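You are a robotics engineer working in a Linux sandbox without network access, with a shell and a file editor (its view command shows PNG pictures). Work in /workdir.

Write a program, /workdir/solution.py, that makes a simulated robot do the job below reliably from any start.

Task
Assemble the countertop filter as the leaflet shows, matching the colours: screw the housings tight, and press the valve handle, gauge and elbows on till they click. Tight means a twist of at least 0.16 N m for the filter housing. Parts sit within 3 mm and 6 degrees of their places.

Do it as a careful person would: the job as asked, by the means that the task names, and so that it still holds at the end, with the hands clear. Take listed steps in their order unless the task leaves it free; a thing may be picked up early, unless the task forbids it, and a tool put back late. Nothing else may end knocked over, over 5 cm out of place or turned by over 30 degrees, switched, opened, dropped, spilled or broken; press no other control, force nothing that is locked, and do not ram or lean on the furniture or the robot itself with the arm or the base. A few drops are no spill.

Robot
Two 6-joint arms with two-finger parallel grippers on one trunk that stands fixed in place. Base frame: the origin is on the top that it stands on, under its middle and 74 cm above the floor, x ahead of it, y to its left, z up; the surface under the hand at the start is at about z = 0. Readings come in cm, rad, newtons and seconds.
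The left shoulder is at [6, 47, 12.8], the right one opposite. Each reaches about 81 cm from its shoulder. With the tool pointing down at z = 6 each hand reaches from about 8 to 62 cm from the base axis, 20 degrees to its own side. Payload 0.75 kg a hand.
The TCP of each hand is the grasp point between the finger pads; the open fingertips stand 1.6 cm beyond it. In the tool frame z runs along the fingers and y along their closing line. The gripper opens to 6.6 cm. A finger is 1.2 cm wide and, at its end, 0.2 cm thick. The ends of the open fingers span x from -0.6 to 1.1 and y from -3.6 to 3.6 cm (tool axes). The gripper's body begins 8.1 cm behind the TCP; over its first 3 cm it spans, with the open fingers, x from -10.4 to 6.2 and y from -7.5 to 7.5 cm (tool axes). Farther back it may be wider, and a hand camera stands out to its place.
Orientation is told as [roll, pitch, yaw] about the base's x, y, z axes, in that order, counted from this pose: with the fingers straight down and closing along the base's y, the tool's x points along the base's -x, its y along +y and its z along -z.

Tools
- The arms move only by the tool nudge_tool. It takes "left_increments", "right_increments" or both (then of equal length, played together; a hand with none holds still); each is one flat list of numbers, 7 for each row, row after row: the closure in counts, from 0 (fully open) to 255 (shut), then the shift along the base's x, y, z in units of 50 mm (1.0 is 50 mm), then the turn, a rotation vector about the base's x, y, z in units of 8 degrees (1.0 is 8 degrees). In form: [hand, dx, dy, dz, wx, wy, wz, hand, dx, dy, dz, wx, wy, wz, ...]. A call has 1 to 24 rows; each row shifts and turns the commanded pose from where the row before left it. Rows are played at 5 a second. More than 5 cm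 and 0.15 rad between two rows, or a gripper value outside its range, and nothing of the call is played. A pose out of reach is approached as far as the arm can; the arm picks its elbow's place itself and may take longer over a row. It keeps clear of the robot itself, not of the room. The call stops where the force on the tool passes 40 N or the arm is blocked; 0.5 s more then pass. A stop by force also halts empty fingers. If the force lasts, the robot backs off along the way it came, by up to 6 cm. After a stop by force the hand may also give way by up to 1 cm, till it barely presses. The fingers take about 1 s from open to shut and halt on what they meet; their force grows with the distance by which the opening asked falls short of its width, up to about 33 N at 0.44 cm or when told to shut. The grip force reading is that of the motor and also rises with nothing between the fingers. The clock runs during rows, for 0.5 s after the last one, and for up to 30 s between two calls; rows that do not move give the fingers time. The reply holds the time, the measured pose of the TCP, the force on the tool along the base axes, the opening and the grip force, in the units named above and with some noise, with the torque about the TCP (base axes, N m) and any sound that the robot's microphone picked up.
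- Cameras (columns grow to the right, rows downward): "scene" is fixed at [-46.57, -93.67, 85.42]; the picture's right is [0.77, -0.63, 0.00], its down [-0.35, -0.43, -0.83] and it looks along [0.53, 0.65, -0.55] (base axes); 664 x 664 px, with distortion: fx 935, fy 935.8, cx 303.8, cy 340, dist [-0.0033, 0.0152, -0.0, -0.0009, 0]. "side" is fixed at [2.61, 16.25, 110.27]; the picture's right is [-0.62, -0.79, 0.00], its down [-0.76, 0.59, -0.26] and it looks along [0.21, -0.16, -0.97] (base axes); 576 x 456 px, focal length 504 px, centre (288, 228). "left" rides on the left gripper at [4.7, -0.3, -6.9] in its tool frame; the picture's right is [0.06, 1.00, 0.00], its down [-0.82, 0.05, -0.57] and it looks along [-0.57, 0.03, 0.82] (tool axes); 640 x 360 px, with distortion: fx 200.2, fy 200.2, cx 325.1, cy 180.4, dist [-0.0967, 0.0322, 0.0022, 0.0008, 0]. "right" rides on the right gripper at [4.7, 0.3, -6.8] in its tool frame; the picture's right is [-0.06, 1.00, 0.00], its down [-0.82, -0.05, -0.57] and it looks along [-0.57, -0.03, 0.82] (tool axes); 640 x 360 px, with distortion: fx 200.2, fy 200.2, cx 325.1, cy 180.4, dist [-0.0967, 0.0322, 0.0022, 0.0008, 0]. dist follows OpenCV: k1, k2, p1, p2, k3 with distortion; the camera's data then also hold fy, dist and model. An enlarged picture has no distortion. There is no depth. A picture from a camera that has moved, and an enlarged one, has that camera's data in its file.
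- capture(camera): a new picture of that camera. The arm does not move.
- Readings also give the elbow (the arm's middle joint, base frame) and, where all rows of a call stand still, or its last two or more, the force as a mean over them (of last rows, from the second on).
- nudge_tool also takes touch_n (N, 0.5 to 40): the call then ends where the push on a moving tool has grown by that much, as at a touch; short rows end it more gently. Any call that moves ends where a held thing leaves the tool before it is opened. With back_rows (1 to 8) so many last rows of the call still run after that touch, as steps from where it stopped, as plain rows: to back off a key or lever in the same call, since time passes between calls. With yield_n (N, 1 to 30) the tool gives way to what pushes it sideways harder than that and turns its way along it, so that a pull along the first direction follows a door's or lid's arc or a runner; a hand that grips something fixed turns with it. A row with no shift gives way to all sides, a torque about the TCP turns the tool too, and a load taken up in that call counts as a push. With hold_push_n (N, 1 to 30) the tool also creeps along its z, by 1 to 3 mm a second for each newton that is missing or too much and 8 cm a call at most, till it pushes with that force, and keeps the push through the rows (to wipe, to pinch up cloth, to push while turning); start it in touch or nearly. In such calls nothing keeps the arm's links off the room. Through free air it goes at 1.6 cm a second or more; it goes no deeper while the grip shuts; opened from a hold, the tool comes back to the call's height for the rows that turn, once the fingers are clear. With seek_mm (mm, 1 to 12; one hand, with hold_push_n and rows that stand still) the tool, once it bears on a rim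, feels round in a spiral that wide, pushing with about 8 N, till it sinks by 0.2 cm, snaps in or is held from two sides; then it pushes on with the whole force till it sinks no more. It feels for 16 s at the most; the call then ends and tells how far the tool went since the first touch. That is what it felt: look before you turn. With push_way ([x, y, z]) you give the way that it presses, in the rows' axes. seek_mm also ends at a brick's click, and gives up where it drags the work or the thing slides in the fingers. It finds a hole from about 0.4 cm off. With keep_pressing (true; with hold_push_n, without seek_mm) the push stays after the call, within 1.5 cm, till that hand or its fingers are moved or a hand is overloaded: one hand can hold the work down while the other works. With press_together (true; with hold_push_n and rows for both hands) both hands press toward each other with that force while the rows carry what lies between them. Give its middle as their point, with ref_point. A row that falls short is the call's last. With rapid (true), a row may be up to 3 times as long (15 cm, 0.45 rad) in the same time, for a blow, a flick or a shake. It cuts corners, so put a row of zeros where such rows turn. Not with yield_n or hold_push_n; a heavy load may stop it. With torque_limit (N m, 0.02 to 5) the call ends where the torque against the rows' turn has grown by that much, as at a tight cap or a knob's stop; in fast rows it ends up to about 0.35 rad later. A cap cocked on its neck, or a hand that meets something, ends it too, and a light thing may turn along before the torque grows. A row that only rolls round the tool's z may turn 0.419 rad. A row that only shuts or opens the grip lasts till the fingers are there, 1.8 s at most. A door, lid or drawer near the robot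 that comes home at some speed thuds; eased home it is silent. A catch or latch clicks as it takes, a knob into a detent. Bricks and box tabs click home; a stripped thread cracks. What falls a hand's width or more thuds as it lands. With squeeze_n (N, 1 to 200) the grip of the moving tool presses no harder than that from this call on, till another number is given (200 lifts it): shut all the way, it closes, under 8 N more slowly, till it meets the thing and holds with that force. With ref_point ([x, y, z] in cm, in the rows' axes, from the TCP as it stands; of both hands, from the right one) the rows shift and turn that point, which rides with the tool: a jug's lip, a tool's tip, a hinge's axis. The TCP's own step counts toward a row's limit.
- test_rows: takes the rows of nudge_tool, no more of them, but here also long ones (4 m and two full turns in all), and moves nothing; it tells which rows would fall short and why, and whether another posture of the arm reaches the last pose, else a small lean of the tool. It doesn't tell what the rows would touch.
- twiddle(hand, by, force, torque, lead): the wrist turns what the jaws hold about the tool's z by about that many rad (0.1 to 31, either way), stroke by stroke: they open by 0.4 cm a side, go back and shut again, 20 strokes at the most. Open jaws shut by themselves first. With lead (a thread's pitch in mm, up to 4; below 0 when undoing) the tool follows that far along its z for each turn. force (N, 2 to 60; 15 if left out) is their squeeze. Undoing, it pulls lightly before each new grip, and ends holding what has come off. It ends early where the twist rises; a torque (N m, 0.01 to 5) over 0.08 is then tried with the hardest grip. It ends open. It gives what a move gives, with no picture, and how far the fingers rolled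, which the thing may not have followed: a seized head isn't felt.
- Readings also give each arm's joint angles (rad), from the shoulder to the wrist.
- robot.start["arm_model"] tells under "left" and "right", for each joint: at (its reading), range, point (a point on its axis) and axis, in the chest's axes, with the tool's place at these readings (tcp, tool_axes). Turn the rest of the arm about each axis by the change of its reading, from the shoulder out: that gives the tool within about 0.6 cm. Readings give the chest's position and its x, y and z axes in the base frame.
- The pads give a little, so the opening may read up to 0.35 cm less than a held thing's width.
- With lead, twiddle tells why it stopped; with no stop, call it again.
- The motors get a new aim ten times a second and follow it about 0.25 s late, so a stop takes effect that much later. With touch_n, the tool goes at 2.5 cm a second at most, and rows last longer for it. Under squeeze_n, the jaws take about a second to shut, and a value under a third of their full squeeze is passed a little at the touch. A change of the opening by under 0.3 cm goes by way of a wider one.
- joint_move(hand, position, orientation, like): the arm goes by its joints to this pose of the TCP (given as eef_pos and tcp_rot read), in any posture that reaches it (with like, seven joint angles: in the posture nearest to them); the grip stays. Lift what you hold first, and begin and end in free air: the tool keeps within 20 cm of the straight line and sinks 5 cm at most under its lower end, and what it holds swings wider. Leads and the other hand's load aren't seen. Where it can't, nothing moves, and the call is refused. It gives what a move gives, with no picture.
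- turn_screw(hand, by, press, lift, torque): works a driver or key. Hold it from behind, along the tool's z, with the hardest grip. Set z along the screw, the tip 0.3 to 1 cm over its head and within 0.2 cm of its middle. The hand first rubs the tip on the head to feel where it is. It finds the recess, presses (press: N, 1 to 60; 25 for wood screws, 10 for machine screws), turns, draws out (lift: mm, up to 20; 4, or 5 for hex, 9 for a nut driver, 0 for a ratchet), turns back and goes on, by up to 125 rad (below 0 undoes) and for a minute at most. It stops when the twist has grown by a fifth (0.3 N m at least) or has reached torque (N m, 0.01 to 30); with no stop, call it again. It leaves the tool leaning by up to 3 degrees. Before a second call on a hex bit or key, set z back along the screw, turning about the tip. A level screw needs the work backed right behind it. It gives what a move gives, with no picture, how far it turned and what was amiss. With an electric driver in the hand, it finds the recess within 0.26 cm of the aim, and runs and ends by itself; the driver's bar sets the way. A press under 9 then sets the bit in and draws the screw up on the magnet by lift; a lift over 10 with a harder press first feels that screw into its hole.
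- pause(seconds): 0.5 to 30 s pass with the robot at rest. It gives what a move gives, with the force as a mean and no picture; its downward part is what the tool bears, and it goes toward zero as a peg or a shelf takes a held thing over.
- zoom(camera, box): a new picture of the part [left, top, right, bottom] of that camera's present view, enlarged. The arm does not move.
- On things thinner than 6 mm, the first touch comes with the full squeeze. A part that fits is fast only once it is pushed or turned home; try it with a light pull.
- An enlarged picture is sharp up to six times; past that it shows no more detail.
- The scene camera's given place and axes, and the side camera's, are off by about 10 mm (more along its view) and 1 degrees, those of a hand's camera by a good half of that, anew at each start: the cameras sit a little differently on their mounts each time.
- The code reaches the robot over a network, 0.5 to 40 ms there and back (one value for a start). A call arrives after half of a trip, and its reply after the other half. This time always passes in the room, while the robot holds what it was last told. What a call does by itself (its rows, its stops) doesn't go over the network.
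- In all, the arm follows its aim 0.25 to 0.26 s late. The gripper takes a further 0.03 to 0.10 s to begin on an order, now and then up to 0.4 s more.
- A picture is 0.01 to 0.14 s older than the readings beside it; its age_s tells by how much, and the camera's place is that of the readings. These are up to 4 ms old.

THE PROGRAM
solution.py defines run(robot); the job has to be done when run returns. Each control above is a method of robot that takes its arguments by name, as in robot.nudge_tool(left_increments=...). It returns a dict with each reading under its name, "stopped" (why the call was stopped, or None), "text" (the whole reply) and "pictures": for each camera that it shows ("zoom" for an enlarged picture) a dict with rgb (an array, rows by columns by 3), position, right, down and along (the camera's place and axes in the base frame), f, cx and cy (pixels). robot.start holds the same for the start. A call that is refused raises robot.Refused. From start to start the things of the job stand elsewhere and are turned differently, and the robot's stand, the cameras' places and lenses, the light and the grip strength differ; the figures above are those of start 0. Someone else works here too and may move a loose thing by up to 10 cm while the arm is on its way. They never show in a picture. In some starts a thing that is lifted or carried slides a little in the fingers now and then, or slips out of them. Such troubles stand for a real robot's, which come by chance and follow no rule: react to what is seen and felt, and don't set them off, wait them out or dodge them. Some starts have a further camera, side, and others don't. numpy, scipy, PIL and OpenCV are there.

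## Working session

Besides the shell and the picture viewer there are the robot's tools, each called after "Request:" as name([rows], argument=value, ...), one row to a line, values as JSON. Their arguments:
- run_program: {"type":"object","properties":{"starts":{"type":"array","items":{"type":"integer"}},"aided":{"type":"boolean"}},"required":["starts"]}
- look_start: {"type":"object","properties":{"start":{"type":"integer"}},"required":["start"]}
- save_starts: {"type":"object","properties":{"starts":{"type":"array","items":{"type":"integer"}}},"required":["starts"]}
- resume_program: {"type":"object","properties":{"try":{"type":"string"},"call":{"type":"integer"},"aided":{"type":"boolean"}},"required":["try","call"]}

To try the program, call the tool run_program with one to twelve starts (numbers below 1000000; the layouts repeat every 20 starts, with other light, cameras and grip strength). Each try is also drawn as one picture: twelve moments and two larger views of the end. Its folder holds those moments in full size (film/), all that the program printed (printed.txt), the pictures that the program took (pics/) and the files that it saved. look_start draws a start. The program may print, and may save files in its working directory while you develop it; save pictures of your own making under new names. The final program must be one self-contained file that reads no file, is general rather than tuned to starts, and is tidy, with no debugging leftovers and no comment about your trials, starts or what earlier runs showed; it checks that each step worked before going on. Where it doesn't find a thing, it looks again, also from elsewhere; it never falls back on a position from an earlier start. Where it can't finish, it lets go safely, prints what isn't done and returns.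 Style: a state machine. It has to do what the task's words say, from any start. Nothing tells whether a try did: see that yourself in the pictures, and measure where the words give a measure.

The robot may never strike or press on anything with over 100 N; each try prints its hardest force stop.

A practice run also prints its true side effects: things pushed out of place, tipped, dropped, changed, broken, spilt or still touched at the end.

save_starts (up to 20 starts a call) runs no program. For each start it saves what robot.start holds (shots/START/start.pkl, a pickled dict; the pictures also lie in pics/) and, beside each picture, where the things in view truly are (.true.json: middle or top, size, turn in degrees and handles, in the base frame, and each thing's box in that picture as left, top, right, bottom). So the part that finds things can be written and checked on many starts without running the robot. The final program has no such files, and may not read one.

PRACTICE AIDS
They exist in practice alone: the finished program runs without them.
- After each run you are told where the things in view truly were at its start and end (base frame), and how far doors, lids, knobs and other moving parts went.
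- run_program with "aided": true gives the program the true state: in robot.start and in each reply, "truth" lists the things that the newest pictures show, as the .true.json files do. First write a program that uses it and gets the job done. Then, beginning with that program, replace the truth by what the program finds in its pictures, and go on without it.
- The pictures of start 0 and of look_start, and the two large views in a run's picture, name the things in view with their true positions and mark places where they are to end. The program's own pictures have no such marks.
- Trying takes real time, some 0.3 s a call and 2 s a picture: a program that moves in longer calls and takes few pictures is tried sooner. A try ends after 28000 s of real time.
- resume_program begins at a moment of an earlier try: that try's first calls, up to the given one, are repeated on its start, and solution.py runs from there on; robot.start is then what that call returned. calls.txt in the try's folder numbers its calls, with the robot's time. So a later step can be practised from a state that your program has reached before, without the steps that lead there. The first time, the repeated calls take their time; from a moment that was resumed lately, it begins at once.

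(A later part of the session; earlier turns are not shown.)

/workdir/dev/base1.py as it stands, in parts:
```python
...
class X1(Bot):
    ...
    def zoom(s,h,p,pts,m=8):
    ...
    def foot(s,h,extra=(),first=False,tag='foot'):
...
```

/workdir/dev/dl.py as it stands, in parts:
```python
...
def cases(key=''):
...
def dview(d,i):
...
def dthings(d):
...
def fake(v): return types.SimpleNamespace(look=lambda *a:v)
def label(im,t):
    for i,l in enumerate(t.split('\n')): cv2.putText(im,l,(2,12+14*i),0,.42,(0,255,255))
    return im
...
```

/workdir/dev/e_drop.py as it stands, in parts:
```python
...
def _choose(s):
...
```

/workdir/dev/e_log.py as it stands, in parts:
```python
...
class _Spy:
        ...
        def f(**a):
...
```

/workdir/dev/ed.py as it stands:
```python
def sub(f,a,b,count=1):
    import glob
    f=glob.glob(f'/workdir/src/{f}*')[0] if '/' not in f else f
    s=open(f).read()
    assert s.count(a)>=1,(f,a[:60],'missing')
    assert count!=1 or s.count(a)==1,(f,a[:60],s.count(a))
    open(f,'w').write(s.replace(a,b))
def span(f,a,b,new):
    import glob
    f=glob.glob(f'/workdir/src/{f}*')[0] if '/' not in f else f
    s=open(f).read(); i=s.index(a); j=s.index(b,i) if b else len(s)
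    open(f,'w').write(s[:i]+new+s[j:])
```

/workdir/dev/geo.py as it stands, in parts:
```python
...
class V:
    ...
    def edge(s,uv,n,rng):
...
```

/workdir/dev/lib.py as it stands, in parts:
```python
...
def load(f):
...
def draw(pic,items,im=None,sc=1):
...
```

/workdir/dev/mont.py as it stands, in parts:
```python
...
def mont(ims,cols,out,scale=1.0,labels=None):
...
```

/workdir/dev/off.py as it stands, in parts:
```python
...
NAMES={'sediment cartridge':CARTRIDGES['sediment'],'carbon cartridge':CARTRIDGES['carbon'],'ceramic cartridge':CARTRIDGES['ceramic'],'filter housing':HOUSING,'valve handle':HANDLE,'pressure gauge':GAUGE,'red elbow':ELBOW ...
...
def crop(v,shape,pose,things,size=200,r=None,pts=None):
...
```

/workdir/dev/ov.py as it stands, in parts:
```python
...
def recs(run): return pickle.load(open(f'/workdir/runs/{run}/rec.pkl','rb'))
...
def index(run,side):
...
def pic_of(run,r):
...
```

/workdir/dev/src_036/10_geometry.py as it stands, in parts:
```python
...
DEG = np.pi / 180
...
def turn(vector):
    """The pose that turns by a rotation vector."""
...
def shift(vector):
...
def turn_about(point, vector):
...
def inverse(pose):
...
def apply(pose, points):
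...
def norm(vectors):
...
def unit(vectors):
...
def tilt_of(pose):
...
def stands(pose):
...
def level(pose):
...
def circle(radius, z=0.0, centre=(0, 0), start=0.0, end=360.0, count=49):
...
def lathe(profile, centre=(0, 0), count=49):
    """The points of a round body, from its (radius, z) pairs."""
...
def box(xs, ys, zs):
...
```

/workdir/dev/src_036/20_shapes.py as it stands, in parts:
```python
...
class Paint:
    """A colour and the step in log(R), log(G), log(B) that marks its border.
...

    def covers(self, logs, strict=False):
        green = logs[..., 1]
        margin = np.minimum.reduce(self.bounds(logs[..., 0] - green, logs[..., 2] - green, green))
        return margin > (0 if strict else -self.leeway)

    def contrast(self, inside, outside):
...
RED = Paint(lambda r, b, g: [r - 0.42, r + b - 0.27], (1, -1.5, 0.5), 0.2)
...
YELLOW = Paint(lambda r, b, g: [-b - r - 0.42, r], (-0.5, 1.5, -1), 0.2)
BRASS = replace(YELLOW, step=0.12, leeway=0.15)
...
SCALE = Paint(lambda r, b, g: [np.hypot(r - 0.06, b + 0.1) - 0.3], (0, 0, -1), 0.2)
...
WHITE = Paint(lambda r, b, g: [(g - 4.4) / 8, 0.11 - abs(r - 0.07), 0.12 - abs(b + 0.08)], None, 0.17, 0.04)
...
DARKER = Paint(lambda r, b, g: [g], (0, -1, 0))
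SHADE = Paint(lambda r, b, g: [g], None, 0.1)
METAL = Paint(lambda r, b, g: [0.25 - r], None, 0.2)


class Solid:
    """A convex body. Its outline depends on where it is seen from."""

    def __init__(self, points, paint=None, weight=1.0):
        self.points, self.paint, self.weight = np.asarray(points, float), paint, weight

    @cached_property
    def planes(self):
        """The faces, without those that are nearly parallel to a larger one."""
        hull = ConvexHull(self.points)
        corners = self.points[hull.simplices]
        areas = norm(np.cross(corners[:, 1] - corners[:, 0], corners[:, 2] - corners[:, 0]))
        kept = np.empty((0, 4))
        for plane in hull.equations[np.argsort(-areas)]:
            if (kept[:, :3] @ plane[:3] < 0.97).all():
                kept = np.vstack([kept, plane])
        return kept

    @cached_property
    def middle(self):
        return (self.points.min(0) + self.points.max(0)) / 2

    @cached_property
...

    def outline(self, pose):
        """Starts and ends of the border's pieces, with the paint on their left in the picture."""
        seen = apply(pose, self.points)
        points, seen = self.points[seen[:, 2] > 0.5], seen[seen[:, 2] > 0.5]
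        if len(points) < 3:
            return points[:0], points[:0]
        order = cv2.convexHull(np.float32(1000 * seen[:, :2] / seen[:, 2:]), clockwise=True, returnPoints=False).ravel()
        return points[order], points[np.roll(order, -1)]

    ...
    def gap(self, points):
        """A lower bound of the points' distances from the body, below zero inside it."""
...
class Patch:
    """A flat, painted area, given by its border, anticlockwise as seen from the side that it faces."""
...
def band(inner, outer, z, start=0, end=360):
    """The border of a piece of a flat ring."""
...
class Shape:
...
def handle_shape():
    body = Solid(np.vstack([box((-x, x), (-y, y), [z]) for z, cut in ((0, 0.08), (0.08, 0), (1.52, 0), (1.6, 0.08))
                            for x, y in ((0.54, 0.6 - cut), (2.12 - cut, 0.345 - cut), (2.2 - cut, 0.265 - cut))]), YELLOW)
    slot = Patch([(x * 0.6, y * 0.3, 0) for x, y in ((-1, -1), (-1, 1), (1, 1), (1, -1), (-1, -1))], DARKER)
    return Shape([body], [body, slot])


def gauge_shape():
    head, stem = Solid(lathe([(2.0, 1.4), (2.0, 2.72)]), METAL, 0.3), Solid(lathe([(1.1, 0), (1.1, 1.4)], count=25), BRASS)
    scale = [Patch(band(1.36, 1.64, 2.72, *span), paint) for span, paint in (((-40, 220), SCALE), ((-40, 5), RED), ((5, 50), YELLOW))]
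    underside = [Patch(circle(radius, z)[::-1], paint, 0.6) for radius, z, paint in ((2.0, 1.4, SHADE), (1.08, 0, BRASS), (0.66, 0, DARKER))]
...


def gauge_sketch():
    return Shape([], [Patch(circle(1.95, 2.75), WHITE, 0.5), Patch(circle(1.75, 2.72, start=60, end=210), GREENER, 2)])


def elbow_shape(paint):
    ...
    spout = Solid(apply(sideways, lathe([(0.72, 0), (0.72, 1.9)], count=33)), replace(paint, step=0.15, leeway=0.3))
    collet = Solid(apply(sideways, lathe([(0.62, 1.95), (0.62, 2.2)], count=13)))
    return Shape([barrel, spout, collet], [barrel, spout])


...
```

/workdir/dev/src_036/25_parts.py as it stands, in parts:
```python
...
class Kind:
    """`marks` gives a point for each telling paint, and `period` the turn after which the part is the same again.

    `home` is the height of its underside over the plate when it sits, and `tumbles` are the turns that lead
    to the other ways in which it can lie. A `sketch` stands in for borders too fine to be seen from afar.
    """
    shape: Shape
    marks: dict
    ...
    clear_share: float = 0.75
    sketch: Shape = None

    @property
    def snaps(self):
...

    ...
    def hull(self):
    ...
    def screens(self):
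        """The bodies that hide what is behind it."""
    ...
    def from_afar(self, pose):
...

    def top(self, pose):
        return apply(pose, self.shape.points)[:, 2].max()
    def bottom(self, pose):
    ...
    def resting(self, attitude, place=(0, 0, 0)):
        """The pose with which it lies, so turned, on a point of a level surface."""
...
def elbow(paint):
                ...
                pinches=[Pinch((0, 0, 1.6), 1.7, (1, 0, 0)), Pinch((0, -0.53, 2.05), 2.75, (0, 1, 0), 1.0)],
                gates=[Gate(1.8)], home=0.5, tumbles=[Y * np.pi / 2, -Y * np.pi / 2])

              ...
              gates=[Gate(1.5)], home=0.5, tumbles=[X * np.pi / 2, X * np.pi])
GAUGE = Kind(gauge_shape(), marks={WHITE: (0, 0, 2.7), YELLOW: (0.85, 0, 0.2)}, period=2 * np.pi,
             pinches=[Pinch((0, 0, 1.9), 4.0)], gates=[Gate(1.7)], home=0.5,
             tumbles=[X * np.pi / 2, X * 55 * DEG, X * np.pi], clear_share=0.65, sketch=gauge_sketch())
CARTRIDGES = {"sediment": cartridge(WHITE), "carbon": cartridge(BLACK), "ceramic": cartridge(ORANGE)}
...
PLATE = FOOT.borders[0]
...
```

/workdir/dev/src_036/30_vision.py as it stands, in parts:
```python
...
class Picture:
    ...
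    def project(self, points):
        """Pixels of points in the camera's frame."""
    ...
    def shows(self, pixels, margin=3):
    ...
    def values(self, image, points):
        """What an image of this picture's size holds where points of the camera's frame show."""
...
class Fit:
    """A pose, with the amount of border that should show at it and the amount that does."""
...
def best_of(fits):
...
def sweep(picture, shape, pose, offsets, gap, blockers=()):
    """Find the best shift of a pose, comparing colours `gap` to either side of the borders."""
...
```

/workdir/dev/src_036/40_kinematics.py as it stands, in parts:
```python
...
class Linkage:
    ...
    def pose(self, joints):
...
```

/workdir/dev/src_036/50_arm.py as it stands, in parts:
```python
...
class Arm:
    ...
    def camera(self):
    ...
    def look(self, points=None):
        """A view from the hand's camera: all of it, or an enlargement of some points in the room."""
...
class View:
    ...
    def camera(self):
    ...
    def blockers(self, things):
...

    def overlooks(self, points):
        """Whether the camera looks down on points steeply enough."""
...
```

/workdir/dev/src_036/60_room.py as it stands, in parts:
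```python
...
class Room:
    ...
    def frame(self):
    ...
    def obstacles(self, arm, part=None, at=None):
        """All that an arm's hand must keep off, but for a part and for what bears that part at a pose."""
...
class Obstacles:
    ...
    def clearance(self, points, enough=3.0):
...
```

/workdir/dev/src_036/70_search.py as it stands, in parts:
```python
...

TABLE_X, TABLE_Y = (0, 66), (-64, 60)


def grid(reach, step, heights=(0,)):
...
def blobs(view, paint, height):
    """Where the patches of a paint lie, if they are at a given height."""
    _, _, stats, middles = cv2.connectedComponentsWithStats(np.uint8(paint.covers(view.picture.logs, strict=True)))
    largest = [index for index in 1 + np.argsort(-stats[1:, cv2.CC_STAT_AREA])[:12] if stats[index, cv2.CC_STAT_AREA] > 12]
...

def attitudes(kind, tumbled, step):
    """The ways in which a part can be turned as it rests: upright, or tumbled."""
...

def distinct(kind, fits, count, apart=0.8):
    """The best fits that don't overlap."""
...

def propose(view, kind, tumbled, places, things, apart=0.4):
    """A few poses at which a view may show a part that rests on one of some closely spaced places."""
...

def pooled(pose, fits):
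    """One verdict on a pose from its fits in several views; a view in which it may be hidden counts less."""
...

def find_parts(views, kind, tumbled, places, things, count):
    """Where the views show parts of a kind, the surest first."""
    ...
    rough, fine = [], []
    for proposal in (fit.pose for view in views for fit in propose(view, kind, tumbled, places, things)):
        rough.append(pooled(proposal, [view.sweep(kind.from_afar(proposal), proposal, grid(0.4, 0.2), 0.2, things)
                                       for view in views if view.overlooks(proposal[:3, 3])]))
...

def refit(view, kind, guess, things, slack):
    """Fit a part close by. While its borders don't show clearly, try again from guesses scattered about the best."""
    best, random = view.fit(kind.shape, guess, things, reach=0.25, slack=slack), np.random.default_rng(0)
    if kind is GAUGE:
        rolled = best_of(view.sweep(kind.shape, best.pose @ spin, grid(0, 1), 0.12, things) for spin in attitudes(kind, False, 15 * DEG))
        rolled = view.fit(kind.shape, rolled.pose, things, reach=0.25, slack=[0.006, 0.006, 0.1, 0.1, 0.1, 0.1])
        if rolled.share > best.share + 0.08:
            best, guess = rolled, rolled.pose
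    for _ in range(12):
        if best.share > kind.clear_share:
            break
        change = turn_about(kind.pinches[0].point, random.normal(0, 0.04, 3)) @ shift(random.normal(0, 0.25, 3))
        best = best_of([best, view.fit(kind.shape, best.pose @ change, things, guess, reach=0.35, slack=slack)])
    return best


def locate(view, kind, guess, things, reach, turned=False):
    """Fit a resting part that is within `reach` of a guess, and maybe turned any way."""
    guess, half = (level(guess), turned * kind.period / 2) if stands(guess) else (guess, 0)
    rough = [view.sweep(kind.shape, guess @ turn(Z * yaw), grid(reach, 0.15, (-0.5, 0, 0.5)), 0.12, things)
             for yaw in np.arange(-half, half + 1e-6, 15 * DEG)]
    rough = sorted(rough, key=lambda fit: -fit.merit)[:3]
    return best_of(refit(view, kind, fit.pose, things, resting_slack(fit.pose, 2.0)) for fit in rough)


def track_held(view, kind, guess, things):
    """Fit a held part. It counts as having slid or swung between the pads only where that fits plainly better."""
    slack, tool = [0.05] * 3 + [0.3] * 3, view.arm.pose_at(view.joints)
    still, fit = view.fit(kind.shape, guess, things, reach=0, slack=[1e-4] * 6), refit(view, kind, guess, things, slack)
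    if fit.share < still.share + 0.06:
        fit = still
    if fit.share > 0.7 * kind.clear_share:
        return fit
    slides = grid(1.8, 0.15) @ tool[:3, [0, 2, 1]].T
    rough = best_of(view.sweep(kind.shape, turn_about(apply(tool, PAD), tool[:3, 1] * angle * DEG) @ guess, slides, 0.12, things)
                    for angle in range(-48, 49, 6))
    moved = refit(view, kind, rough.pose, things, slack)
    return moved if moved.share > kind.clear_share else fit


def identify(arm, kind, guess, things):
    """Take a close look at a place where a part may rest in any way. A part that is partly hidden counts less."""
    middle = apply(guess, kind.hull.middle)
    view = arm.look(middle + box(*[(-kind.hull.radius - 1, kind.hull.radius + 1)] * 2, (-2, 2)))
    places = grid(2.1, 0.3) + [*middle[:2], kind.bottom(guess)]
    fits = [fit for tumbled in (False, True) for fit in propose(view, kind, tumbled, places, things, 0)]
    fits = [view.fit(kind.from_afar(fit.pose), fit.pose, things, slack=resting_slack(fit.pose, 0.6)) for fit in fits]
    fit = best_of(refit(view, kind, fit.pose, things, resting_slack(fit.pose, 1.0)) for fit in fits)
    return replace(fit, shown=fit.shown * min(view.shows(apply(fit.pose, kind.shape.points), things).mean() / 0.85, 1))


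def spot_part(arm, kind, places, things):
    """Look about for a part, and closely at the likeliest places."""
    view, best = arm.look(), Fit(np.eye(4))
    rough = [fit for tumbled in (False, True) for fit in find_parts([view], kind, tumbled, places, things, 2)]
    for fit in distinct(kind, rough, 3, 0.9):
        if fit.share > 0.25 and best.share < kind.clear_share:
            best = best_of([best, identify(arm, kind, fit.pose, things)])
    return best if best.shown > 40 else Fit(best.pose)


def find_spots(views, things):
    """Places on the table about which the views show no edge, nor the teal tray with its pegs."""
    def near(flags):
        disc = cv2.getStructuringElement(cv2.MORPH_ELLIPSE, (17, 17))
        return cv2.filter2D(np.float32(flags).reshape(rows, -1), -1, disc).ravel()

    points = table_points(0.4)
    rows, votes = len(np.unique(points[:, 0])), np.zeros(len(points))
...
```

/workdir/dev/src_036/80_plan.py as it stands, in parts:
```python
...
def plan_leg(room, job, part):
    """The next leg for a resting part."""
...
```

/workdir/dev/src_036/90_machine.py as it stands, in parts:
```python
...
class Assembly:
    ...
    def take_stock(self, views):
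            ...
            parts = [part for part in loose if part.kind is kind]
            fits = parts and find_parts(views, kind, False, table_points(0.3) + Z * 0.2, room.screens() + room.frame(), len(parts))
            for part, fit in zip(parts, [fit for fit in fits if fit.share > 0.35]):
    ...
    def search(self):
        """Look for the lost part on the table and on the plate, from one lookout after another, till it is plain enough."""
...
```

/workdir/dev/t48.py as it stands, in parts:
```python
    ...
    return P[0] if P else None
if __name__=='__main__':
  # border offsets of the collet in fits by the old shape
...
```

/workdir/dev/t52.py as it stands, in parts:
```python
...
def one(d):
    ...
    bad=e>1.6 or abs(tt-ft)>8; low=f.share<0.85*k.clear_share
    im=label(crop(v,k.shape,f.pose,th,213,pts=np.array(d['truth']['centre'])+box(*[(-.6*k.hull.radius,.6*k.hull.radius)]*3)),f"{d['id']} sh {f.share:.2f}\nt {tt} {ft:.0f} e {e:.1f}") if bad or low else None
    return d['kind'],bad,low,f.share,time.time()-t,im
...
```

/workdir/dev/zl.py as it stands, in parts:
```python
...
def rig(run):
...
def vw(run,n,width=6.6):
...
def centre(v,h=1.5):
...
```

View /workdir/v/a.png

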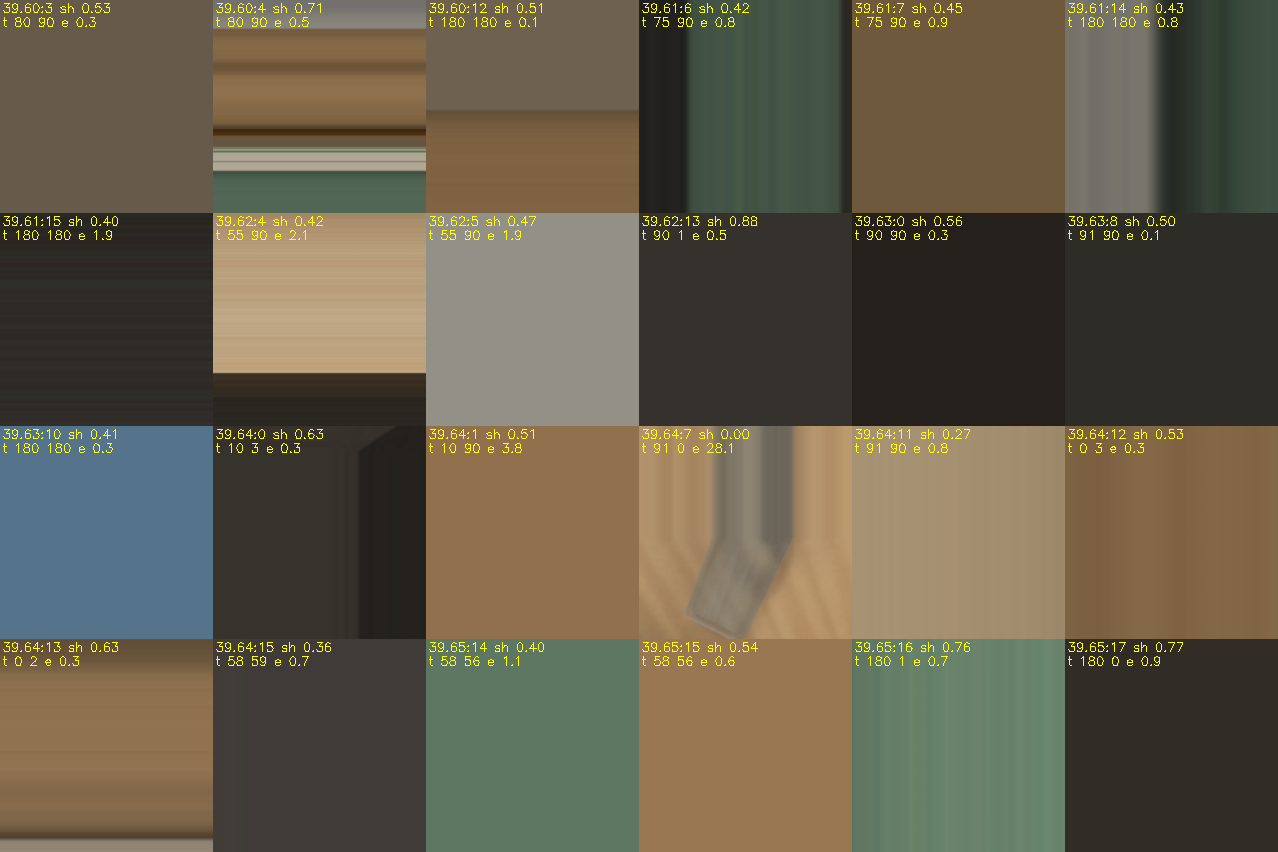

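```bash
cd /workdir/dev; python3 - <<'E'
from ed import *
sub('20','''    def covers(self, logs, strict=False):
        green = logs[..., 1]
        margin = np.minimum.reduce(self.bounds(logs[..., 0] - green, logs[..., 2] - green, green))
        return margin > (0 if strict else -self.leeway)
''','''    def covers(self, logs, leeway=None):
        green = logs[..., 1]
        margin = np.minimum.reduce(self.bounds(logs[..., 0] - green, logs[..., 2] - green, green))
        return margin > -(self.leeway if leeway is None else leeway)
''')
sub('70','strict=True','0',0)
sub('20','''METAL = Paint(lambda r, b, g: [0.25 - r], None, 0.2)
''','''METAL = Paint(lambda r, b, g: [0.25 - r], None, 0.2)
STEEL = Paint(lambda r, b, g: [0.15 - abs(r - 0.08), 0.17 - abs(b + 0.07)], None, 0.2, 0.14)
''')
sub('20','''    def outline(self, pose):
        """Starts''','''    @cached_property
    def core(self):
        """Points scattered through its inside."""
        random = np.random.default_rng(0)
        (one, other), shares = random.choice(self.points - self.middle, (2, 60)), random.random((60, 1))
        return self.middle + 0.7 * (shares * one + (1 - shares) * other)

    def outline(self, pose):
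        """Starts''')
span('20','def gauge_shape','def gauge_sketch','''def gauge_shape(dial):
    """Without the marks of its dial it looks the same in any turn about its axis."""
    head = Solid(lathe([(2.0, 1.4), (2.0, 2.72)]), STEEL, 0.3)
    stem = Solid(lathe([(1.1, 0), (1.1, 1.4)], count=25), BRASS)
    marks = [Patch(band(1.36, 1.64, 2.72, start, end), paint)
             for start, end, paint in ((-40, 220, SCALE), (-40, 5, RED), (5, 50, YELLOW))]
    face = [*marks, Patch(circle(0.19, 2.72), DARKER)] if dial else [Patch(circle(1.82, 2.72), WHITE, 0.6)]
    underside = [Patch(circle(radius, z)[::-1], paint, 0.6)
                 for radius, z, paint in ((2.0, 1.4, SHADE), (1.08, 0, BRASS), (0.66, 0, DARKER))]
    return Shape([head, stem], [head, stem, *face, *underside])


''')
sub('20','''    collet = Solid(apply(sideways, lathe([(0.62, 1.95), (0.62, 2.2)], count=13)))
    return Shape([barrel, spout, collet], [barrel, spout])''','''    collet = Solid(apply(sideways, lathe([(0.625, 1.9), (0.625, 2.24)], count=33)), SHADE, 0.7)
    holes = [Patch(apply(sideways, circle(0.3, 2.24)), DARKER), Patch(circle(0.5)[::-1], DARKER)]
    return Shape([barrel, spout, collet], [barrel, spout, collet, *holes])''')
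sub('25','''    sketch: Shape = None
''','''    sketch: Shape = None
    fallen: Shape = None
''')
sub('25','''A `sketch` stands in for borders too fine to be seen from afar.
''','''A `sketch` stands in for borders too fine to be seen from afar,
    and `fallen` for those that matter only while it stands.
''')
sub('25','''    def top(self, pose):''','''    def close_by(self, pose):
        return self.shape if stands(pose) else self.fallen or self.shape

    def is_propped(self, pose):
        """Whether it is tilted in a way in which it can't lie on a level surface."""
        tilt = tilt_of(pose)
        return min(abs(tilt - rest) for rest in (0, np.pi, *map(norm, self.tumbles))) > 7 * DEG

    def top(self, pose):''')
sub('25','tumbles=[Y * np.pi / 2, -Y * np.pi / 2]','tumbles=[Y * np.pi / 2, -Y * np.pi / 2, Y * np.pi]')
sub('25','Kind(gauge_shape(),','Kind(gauge_shape(dial=True),')
sub('25','''X * 55 * DEG, X * np.pi], clear_share=0.65, sketch=gauge_sketch())''','''X * 58 * DEG, X * np.pi], clear_share=0.65,
             sketch=gauge_sketch(), fallen=gauge_shape(dial=False))''')
sub('50','''    def overlooks(self''','''    def weigh(self, kind, fit, things):
        """A part's fit, marked down where the inside of its outline doesn't show its paints."""
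        solids, shares = kind.shape.solids, [1.0]
        for bounds, paint in {solid.paint.bounds: solid.paint for solid in solids}.items():
            points = apply(fit.pose, np.vstack([solid.core for solid in solids if solid.paint.bounds is bounds]))
            others = [(solid, fit.pose) for solid in solids if solid.paint.bounds is not bounds]
            points = points[self.shows(points, [*things, *others])]
            if len(points) > 12:
                shares.append(paint.covers(self.values(self.picture.logs, points), 0.05).mean())
        return replace(fit, shown=fit.shown * np.interp(min(shares), (0.15, 0.6), (0.2, 1)))

    def overlooks(self''')
span('70','def attitudes','def distinct','''def attitudes(kind, step, tumble=UPRIGHT):
    """The turns about the vertical of a part that stands, or has tumbled."""
    full = 2 * np.pi if norm(tumble) % np.pi else kind.period or step
    return [turn(Z * yaw) @ turn(tumble) for yaw in np.arange(0, full - 1e-6, step)]


def resting_slack(pose, shifts):
    """The slack of a resting part: it turns freely about the vertical, and tips but little."""
    vertical = abs(pose[2, :3]) > 0.7
    return np.r_[np.where(vertical, 0.3, 0.03 if stands(pose) else 0.006), np.where(vertical, 0.35, shifts)]


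''')
sub('70','''TABLE_X, TABLE_Y = (0, 66), (-64, 60)
''','''TABLE_X, TABLE_Y = (0, 66), (-64, 60)
UPRIGHT = np.zeros(3)
''')
span('70','def propose','def pooled','''def propose(view, kind, tumbles, places, things):
    """Poses at which a view may show a part that rests on one of some closely spaced places."""
    places, rough = places[view.overlooks(places)], []
    masks = {paint: cv2.dilate(np.uint8(paint.covers(view.picture.logs, 0)), np.ones((3, 3))) > 0 for paint in kind.marks}
    for tumble in tumbles:
        step = 15 if kind.hull.radius > 4 else 60 if kind.sketch and not norm(tumble) % np.pi else 30
        for rest in map(kind.resting, attitudes(kind, step * DEG, tumble)):
            shown = np.zeros(len(places), bool)
            for paint, mark in list(kind.marks.items())[:1 if stands(rest) else None]:
                points = places + apply(rest, mark)
                painted = view.values(masks[paint], points)
                shown[painted] |= view.shows(points[painted], things)
            marked = places[shown]
            tiles = (marked // 10) @ [100, 1, 10000]
            for tile in np.unique(tiles):
                middle = marked[tiles == tile].mean(0)
                rough.append(view.sweep(kind.from_afar(rest), shift(middle) @ rest, marked[tiles == tile] - middle, 0.2, things))
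    return [fit if stands(fit.pose) else view.weigh(kind, fit, things) for fit in rough if fit.share > 0.25]


''')
sub('70','def find_parts(views, kind, tumbled,','def find_parts(views, kind, tumbles,')
sub('70','''    for proposal in (fit.pose for view in views for fit in propose(view, kind, tumbled, places, things)):
''','''    for proposal in (fit.pose for view in views for fit in distinct(kind, propose(view, kind, tumbles, places, things), 4, 0.4)):
''')
span('70','def refit','def track_held','''def refit(view, kind, guess, things, slack):
    """Fit a part close by. While its borders don't show clearly, try again from guesses scattered about the best."""
    shape, random = kind.close_by(guess), np.random.default_rng(0)
    best = view.fit(shape, guess, things, reach=0.25, slack=slack)
    if shape is GAUGE.shape:
        rolled = best_of(view.sweep(shape, best.pose @ spin, grid(0, 1), 0.12, things) for spin in attitudes(kind, 15 * DEG))
        rolled = view.fit(shape, rolled.pose, things, reach=0.25, slack=[0.006, 0.006, 0.1, 0.1, 0.1, 0.1])
        if rolled.share > best.share + 0.08:
            best, guess = rolled, rolled.pose
    for _ in range(12):
        if best.share > kind.clear_share:
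            break
        change = turn_about(kind.pinches[0].point, random.normal(0, 0.04, 3)) @ shift(random.normal(0, 0.25, 3))
        best = best_of([best, view.fit(shape, best.pose @ change, things, guess, reach=0.35, slack=slack)])
    return best


def fit_propped(view, kind, fit, things):
    """Improve on a fit by letting the part lie higher, and tilted, as it does on an edge."""
    shape, random = kind.close_by(fit.pose), np.random.default_rng(0)
    slack = [0.2, 0.2, 0.2 if kind.period and shape is kind.shape else 0.01, 1.5, 1.5, 1.5]
    for _ in range(16):
        middle = apply(fit.pose, kind.hull.middle)
        guess = turn_about(middle, random.normal(0, 0.16, 3)) @ fit.pose
        guess = shift(unit(view.camera[:3, 3] - middle) * (max(-kind.bottom(guess), 0) + random.uniform(-0.5, 1))) @ guess
        trial = view.weigh(kind, view.fit(shape, guess, things, reach=0.16 * kind.hull.radius, slack=slack), things)
        if kind.bottom(trial.pose) > -0.6 and stands(trial.pose) == stands(fit.pose):
            fit = best_of([fit, trial])
        if fit.share > kind.clear_share + 0.1:
            break
    return fit


def locate(view, kind, guess, things, reach, turned=False):
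    """Fit a resting part that is within `reach` of a guess, and maybe turned any way."""
    propped = kind.is_propped(guess)
    guess, half = (level(guess), turned * kind.period / 2) if stands(guess) and not propped else (guess, 0)
    rough = [view.sweep(kind.close_by(guess), guess @ turn(Z * yaw), grid(reach, 0.15, (-0.5, 0, 0.5)), 0.12, things)
             for yaw in np.arange(-half, half + 1e-6, 15 * DEG)]
    rough = sorted(rough, key=lambda fit: -fit.merit)[:3]
    slack = np.maximum(resting_slack(guess, 2.0), np.multiply([0.04, 0.04, 0, 0.6, 0.6, 0.6], propped))
    return best_of(refit(view, kind, fit.pose, things, slack) for fit in rough)


''')
span('70','def identify','def find_spots','''def identify(arm, kind, guess, things):
    """Take a close look at a place where a part may rest in any way. A part that is partly hidden counts less."""
    middle = apply(guess, kind.hull.middle)
    view = arm.look(middle + box(*[(-kind.hull.radius - 1, kind.hull.radius + 1)] * 2, (-2, 2)))
    places, fits = grid(2.1, 0.3) + [*middle[:2], kind.bottom(guess)], []
    for tumble in (UPRIGHT, *kind.tumbles):
        rough = [view.weigh(kind, view.fit(kind.from_afar(fit.pose), fit.pose, things, slack=resting_slack(fit.pose, 0.6)), things)
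                 for fit in distinct(kind, propose(view, kind, [tumble], places, things), 4, 0)]
        fits += [view.weigh(kind, refit(view, kind, fit.pose, things, resting_slack(fit.pose, 1.0)), things)
                 for fit in distinct(kind, rough, 2, 0) if fit.share > 0.2]
    fit = best_of(fits)
    if 0.25 < fit.share < kind.clear_share:
        propped = best_of(fit_propped(view, kind, each, things) for each in distinct(kind, fits, 2, 0))
        fit = propped if propped.share > fit.share + 0.1 else fit
    return replace(fit, shown=fit.shown * min(view.shows(apply(fit.pose, kind.shape.points), things).mean() / 0.85, 1))


def spot_part(arm, kind, places, things):
    """Look about for a part, and closely at the likeliest places."""
    view, best = arm.look(), Fit(np.eye(4))
    rough = [fit for tumbles in ([UPRIGHT], kind.tumbles) for fit in find_parts([view], kind, tumbles, places, things, 2)]
    for fit in distinct(kind, [view.weigh(kind, fit, things) for fit in rough], 3, 0.9):
        if fit.share > 0.25 and best.share < kind.clear_share:
            best = best_of([best, identify(arm, kind, fit.pose, things)])
    return best if best.shown > 40 else Fit(best.pose)


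''')
sub('80','attitudes(kind, False, ','attitudes(kind, ',0)
sub('90','find_parts(views, kind, False,','find_parts(views, kind, [UPRIGHT],')
sub('/workdir/dev/t52.py',"pts=np.array(d['truth']['centre'])+box(*[(-.6*k.hull.radius,.6*k.hull.radius)]*3))","pts=apply(inverse(f.pose),np.array(d['truth']['centre'])+box(*[(-.7*k.hull.radius,.7*k.hull.radius)]*3)))")
sub('/workdir/dev/dl.py','def label','''def crop(v,shape,pose,things,size=200,pts=None):
    c=inverse(v.camera); uv=v.picture.project(apply(c@pose,shape.points if pts is None else pts)); m=(uv.min(0)+uv.max(0))/2; sc=size/(np.ptp(uv,axis=0).max()+6)
    return cv2.getRectSubPix(draw(v.picture,[(shape,c@pose,v.blockers(things))],sc=sc),(size,size),tuple(map(float,sc*m)))
def label''')
sub('/workdir/dev/t52.py','crop(v,k.shape,','crop(v,k.close_by(f.pose),')
E
export OMP_NUM_THREADS=1 OPENBLAS_NUM_THREADS=1; time python3 t52.py ''
```

```text
blue elbow 24 wrong+accepted 0 wrong 0 low 0 share [0.77 0.85] t 4.3
carbon cartridge 24 wrong+accepted 0 wrong 0 low 2 share [0.64 0.77] t 1.5
ceramic cartridge 24 wrong+accepted 0 wrong 4 low 0 share [0.55 0.91] t 1.1
filter housing 69 wrong+accepted 0 wrong 2 low 5 share [0.51 0.72] t 1.0
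pressure gauge 24 wrong+accepted 0 wrong 1 low 3 share [0.51 0.67] t 3.2
red elbow 23 wrong+accepted 1 wrong 0 low 2 share [0.73 0.88] t 4.5
sediment cartridge 22 wrong+accepted 1 wrong 2 low 3 share [0.51 0.86] t 1.8
valve handle 21 wrong+accepted 2 wrong 0 low 3 share [0.63 0.94] t 1.5
real	4m7.606s
user	8m4.774s
sys	0m2.012s
```

View /workdir/v/a.png

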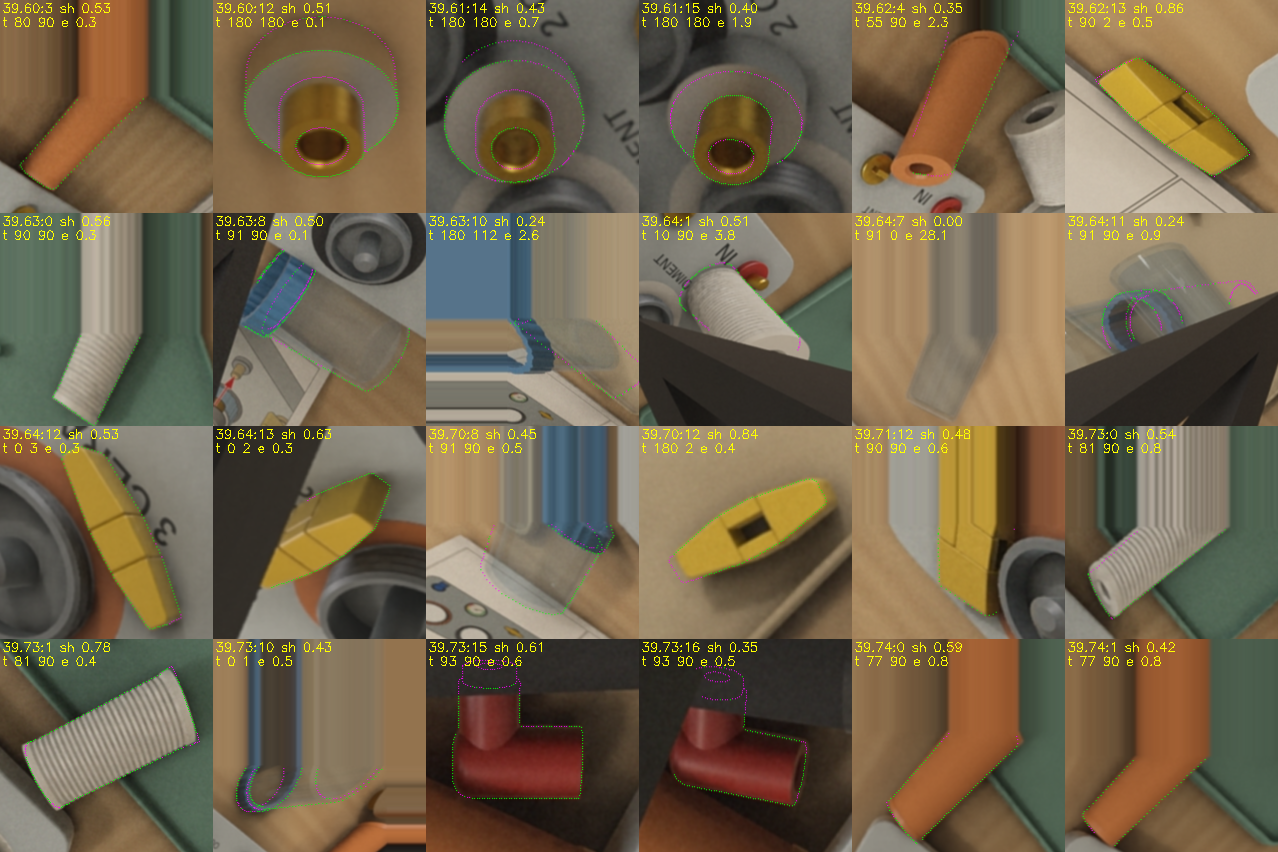

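```bash
cd /workdir/dev; cat > t53.py <<'E'
from dl import *
ims=[]
for d in cases(sys.argv[1]):
    k=NAMES[d['kind']]; r,things=dthings(d); view=dview(d,1); m=d['m']; h=3.0 if PLATE.gap(apply(inverse(r.foot),[*m[:2],1]))<0 else .2; kind=k
    places=grid(2.1,.3)+[*m[:2],h]
    for tumble in (UPRIGHT,*k.tumbles):
        rough = [view.weigh(kind, view.fit(kind.from_afar(fit.pose), fit.pose, things, slack=resting_slack(fit.pose, 0.6)), things) for fit in distinct(kind, propose(view, kind, [tumble], places, things), 4, 0)]
        f=best_of([view.weigh(kind, refit(view, kind, fit.pose, things, resting_slack(fit.pose, 1.0)), things) for fit in distinct(kind, rough, 2, 0)])
        ims.append(label(crop(view,k.close_by(f.pose),f.pose,things,213),f"{d['id']} sh {f.share:.2f} m {f.merit:.0f}\nt {tilt_of(f.pose)/DEG:.0f}"))
mont(ims,6,'/workdir/v/a.png')
E
python3 t53.py 39.62:13,39.70:12
cat > t54.py <<'E'
from zl import *
from multiprocessing import Pool
cv2.setNumThreads(1)
def one(a):
    run,n,name,done=a; k=NAMES[name]; v=vw(run,n); r=rig(run)
    for j in r.jobs: j.done=j.step<done
    th=r.screens()+r.frame(); m=centre(v,2.5); h=3.0 if PLATE.gap(apply(inverse(r.foot),[*m[:2],1]))<0 else .2; m=centre(v,h+1.6)
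    f=identify(fake(v),k,k.resting(np.eye(4),[*m[:2],h]),th); return n,f.share*(f.shown>40),apply(f.pose,k.hull.middle).round(0),round(tilt_of(f.pose)/DEG)
for run,name,done,lo,hi in(('037_start101','pressure gauge',5,417,525),('037_start102','pressure gauge',5,427,560),('036_start72','sediment cartridge',0,40,170),('036_start27','carbon cartridge',0,148,225),('036_start53','valve handle',4,400,800)):
    rig(run); N=sorted(int(os.path.basename(f).split('_')[0]) for f in glob.glob(f'/workdir/runs/{run}/pics/*zoom.png'))
    R=Pool(2).map(one,[(run,n,name,done) for n in N if lo<=n<=hi][:50],1)
    print(run,len(R),*[f'{n}:{s:.2f}{m.astype(int)}t{t}' for n,s,m,t in sorted(R,key=lambda r:-r[1])[:12]])
E
export OMP_NUM_THREADS=1 OPENBLAS_NUM_THREADS=1; time python3 t54.py
```

```text
037_start101 26 422:0.68[30 15  1]t87 519:0.62[30 15  3]t93 434:0.61[30 15  2]t77 521:0.60[30 15  3]t93 515:0.52[30 15  2]t90 503:0.49[30 15  2]t90 417:0.00[0 0 1]t0 418:0.00[ 33 -20   5]t59 419:0.00[0 0 1]t0 423:0.00[37  5  5]t58 425:0.00[ 32 -11   5]t58 435:0.00[ 39 -15   2]t90
037_start102 22 432:0.71[ 27 -17   1]t180 464:0.55[ 28 -22   1]t66 539:0.54[ 27 -22   3]t87 427:0.50[ 28 -17   1]t180 557:0.32[ 27 -22   2]t90 479:0.31[18 -8  5]t58 465:0.29[42 -8  5]t59 428:0.00[37  4  5]t90 468:0.00[36  3  3]t144 471:0.00[0 0 1]t0 474:0.00[0 0 1]t0 478:0.00[ 27 -22   2]t90
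036_start72 34 55:0.96[35  7  4]t62 97:0.63[38  5  5]t90 91:0.62[40  5  5]t90 164:0.56[ 46 -63   2]t90 95:0.56[38  5  5]t90 158:0.55[ 43 -61   2]t90 163:0.55[ 46 -63   2]t90 141:0.55[ 38 -65   5]t107 57:0.54[39  6  5]t90 131:0.54[ 43 -61   2]t90 64:0.49[38  5  5]t90 62:0.49[37  5  5]t90
036_start27 31 166:0.75[36 12  3]t102 167:0.73[36 12  3]t102 207:0.71[30  1  8]t27 224:0.63[36 12  3]t76 197:0.59[36 12  3]t76 192:0.59[36 12  3]t103 217:0.59[36 12  3]t103 154:0.59[36 12  3]t99 220:0.57[36 12  3]t103 213:0.54[36 12  3]t104 168:0.53[27 -3  7]t1 202:0.50[36 12  3]t76
036_start53 24 409:0.96[ 47 -11   1]t2 709:0.56[34 -3  4]t90 693:0.54[44  3  1]t90 733:0.52[46  5  1]t90 429:0.00[36 -2  3]t17 430:0.00[39  2  4]t1 505:0.00[33  0  4]t90 506:0.00[31  0  3]t102 517:0.00[47  0  1]t1 556:0.00[31  0  3]t101 557:0.00[33  0  3]t93 569:0.00[48  0  1]t108
real	2m56.562s
user	5m21.597s
sys	0m0.923s
```

View /workdir/v/a.png

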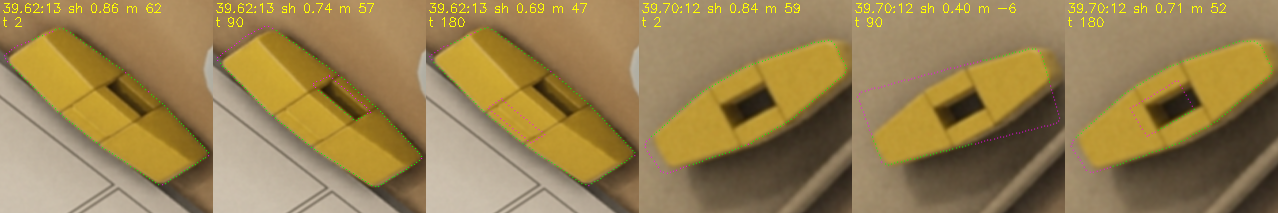

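```bash
cd /workdir/dev; python3 - <<'E'
from ed import *
sub('20','''[(x * 0.6, y * 0.3, 0) for x, y in ((-1, -1), (-1, 1), (1, 1), (1, -1), (-1, -1))], DARKER)''','''[(x * 0.54, y * 0.24, 0) for x, y in ((-1, -1), (-1, 1), (1, 1), (1, -1), (-1, -1))], SHADE, 1.5)''')
sub('70','''propped if propped.share > fit.share + 0.1 else fit''','''propped if propped.share > max(fit.share + 0.1, 0.9 * kind.clear_share) else fit''')
sub('70','''    for _ in range(16):
        middle''','''    for _ in range(20):
        middle''')
sub('70','random.normal(0, 0.16, 3)','random.normal(0, 0.2, 3)')
E
export OMP_NUM_THREADS=1 OPENBLAS_NUM_THREADS=1; python3 t52.py handle,ceramic; cat > t55.py <<'E'
from dl import *
ims=[]; seen=collections.Counter()
for d in cases('cartridge'):
    t=d['truth'].get('tilt',0); key=d['kind'],t>90
    if (t>150 or t<5) and seen[key]<(2 if t>90 else 1):
        seen[key]+=1; v=dview(d,1); ims.append(label(crop(v,Shape([],[]),shift(d['truth']['centre'])@shift(Z*3),[],213,pts=box(*[(-2,2)]*3)),f"{d['kind'][:4]} {t}"))
ims.append(cv2.resize(cv2.imread('/workdir/runs/036_start27/pics/207_zoom.png'),(213,213)))
mont(ims,6,'/workdir/v/a.png')
E
python3 t55.py; grep -h -o '"tilt": [0-9]*' ../shots/*/pics/*scene.true.json | sort | uniq -c
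```

```text
ceramic cartridge 24 wrong+accepted 0 wrong 3 low 0 share [0.65 0.92] t 1.0
valve handle 21 wrong+accepted 1 wrong 0 low 3 share [0.63 0.94] t 1.3
    307 "tilt": 0
      1 "tilt": 93
```

View /workdir/v/a.png

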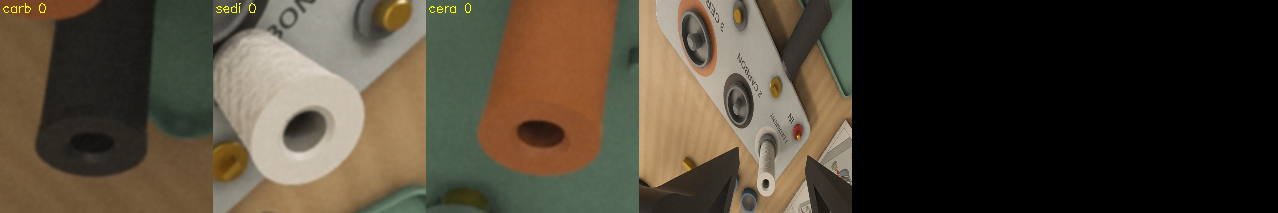

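```bash
cd /workdir/dev; cat > t56.py <<'E'
from t38 import *
ims=[]
for run in [os.path.basename(d) for d in sorted(glob.glob('/workdir/runs/03[56]*'))]:
    seen=set()
    for r in recs(run):
        for t in r['truth']:
            if 'cartr' in t['name'] and t.get('tilt',0)>150 and t['name']==r['kind'] and r['what']=='held' and t['name'] not in seen:
                seen.add(t['name']); print(run,r['n'],t['name'],t['tilt']); 
                first=[x for x in recs(run) if x['kind']==r['kind'] and x['what']=='held'][0]
                for x in(first,r): ims.append(np.ascontiguousarray(pic_of(run,x).raw[100:360,200:440,::-1]))
mont(ims[:10],10 if len(ims)<6 else 4,'/workdir/v/a.png')
E
python3 t56.py
```

```text
035_start52 173 ceramic cartridge 180
036_start22 75 sediment cartridge 180
036_start27 95 sediment cartridge 180
036_start56 103 ceramic cartridge 179
```

View /workdir/v/a.png

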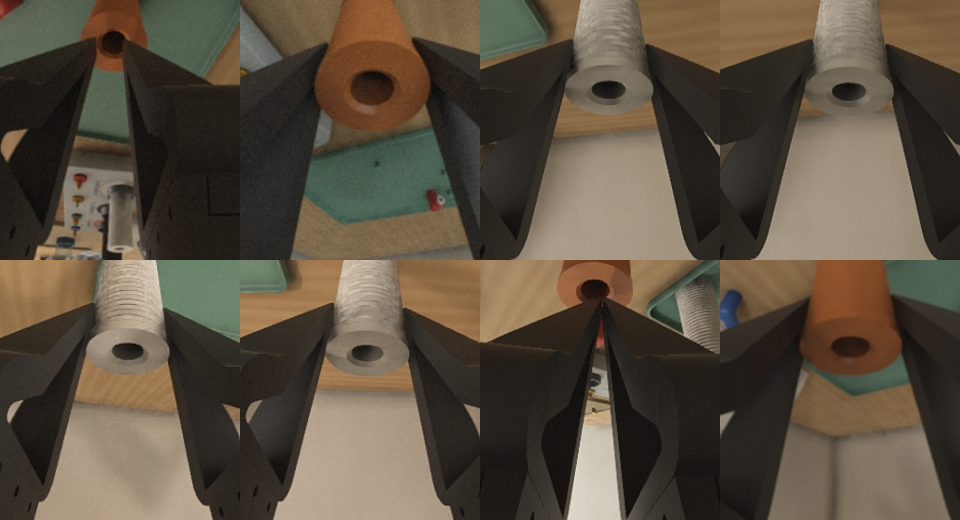

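```bash
cd /workdir/dev; cat > st.py <<'E'
from off import *
import collections,re
def state(file):
    class U(pickle.Unpickler):
        def persistent_load(s,k): return None if k in('robot','pic') else NAMES[k] if k in NAMES else globals()[k[6:]]
    s=object.__new__(Assembly); s.__dict__.update(U(open(file,'rb')).load()); st=pickle.load(open(os.path.dirname(file)+'/start.pkl','rb'))
    for a in s.room.arms: a.lens=Picture(st['pictures'][a.side])
    return s
def first_state(run): return state(min(glob.glob(f'/workdir/runs/{run}/state*_choose.pkl'),key=lambda f:int(re.search(r'state(\d+)_',f).group(1))))
E
cat > t57.py <<'E'
from st import *
from multiprocessing import Pool
RUNS=[os.path.basename(d) for d in sorted(glob.glob('/workdir/runs/039*'))]
def scene(name,seed):
    rnd=np.random.default_rng(seed); room=first_state(RUNS[seed%len(RUNS)]).room; k=NAMES[name]; job=[j for j in room.jobs if j.kind is k][-1]
    for j in room.jobs[:room.jobs.index(job)]: j.done=True; room.parts.remove([p for p in room.parts if p.kind is j.kind][0])
    part=[p for p in room.parts if p.kind is k][0]; ob=room.obstacles(room.arms[0],part); T=[UPRIGHT,*k.tumbles,*k.tumbles[:1]*2]
    P=np.vstack([k.shape.points]+[s.middle+(s.core-s.middle)/.7 for s in k.shape.solids])
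    while True:
        at=turn(Z*rnd.uniform(0,7))@turn(T[rnd.integers(len(T))]); p=np.r_[room.foot[:2,3]+rnd.normal(0,[12,16]),0]
        if not 6<p[0]<55: continue
        on=PLATE.gap(apply(inverse(room.foot),p+Z*2))<-.3; p[2]=3.12*on; pose=k.resting(at,p)
        if ob.clearance(apply(pose,P))>0.03: break
    if rnd.random()<.3 and not on:
        d=turn(Z*rnd.uniform(0,7))[:3,0]*.15
        for _ in range(50):
            if ob.clearance(apply(pose,P)+d)>0.03: pose=shift(d)@pose
    part.pose,part.lost=shift(-.12*on*Z)@pose,False; return room,job,part,ob.clearance(apply(pose,P)),on
def one(a):
    room,job,part,gap,on=scene(*a); t=time.time(); leg=plan_leg(room,job,part)
    return leg.effort,time.time()-t,f"{a[1]}:{apply(part.pose,part.kind.hull.middle)[:2].round().astype(int)}t{tilt_of(part.pose)/DEG:.0f}{'P' if on else 'g%.1f'%gap}"
if __name__=='__main__':
  for name in('ceramic cartridge','filter housing','valve handle','pressure gauge','blue elbow'):
    R=Pool(2).map(one,[(name,s) for s in range(int(sys.argv[1]))],1); bad=[r[2] for r in R if r[0]==np.inf]
    print(name,len(bad),'of',len(R),'t %.1f'%np.mean([r[1] for r in R]),'plate',sum('P' in b for b in bad),'of',sum('P' in r[2] for r in R),*[b for b in bad if 'P' not in b][:12])
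E
export OMP_NUM_THREADS=1 OPENBLAS_NUM_THREADS=1; time python3 t57.py 100
```

```text
multiprocessing.pool.RemoteTraceback: 
"""
Traceback (most recent call last):
  File "/workdir/dev/t57.py", line 20, in one
    room,job,part,gap,on=scene(*a); t=time.time(); leg=plan_leg(room,job,part)
                         ~~~~~^^^^
  File "/workdir/dev/t57.py", line 5, in scene
    rnd=np.random.default_rng(seed); room=first_state(RUNS[seed%len(RUNS)]).room; k=NAMES[name]; job=[j for j in room.jobs if j.kind is k][-1]
                                          ~~~~~~~~~~~^^^^^^^^^^^^^^^^^^^^^^
  File "/workdir/dev/st.py", line 9, in first_state
    def first_state(run): return state(min(glob.glob(f'/workdir/runs/{run}/state*_choose.pkl'),key=lambda f:int(re.search(r'state(\d+)_',f).group(1))))
                                 ~~~~~^^^^^^^^^^^^^^^^^^^^^^^^^^^^^^^^^^^^^^^^^^^^^^^^^^^^^^^^^^^^^^^^^^^^^^^^^^^^^^^^^^^^^^^^^^^^^^^^^^^^^^^^^^^^^^^^^
  File "/workdir/dev/st.py", line 6, in state
    s=object.__new__(Assembly); s.__dict__.update(U(open(file,'rb')).load()); st=pickle.load(open(os.path.dirname(file)+'/start.pkl','rb'))
                                                  ~~~~~~~~~~~~~~~~~~~~~~~^^
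AttributeError: Can't get attribute 'Refused' on <module '__main__' from '/workdir/dev/t57.py'>
"""

The above exception was the direct cause of the following exception:

Traceback (most recent call last):
  File "/workdir/dev/t57.py", line 24, in <module>
    R=Pool(2).map(one,[(name,s) for s in range(int(sys.argv[1]))],1); bad=[r[2] for r in R if r[0]==np.inf]
AttributeError: Can't get attribute 'Refused' on <module '__main__' from '/workdir/dev/t57.py'>

real	0m0.501s
user	0m0.473s
sys	0m0.086s
```

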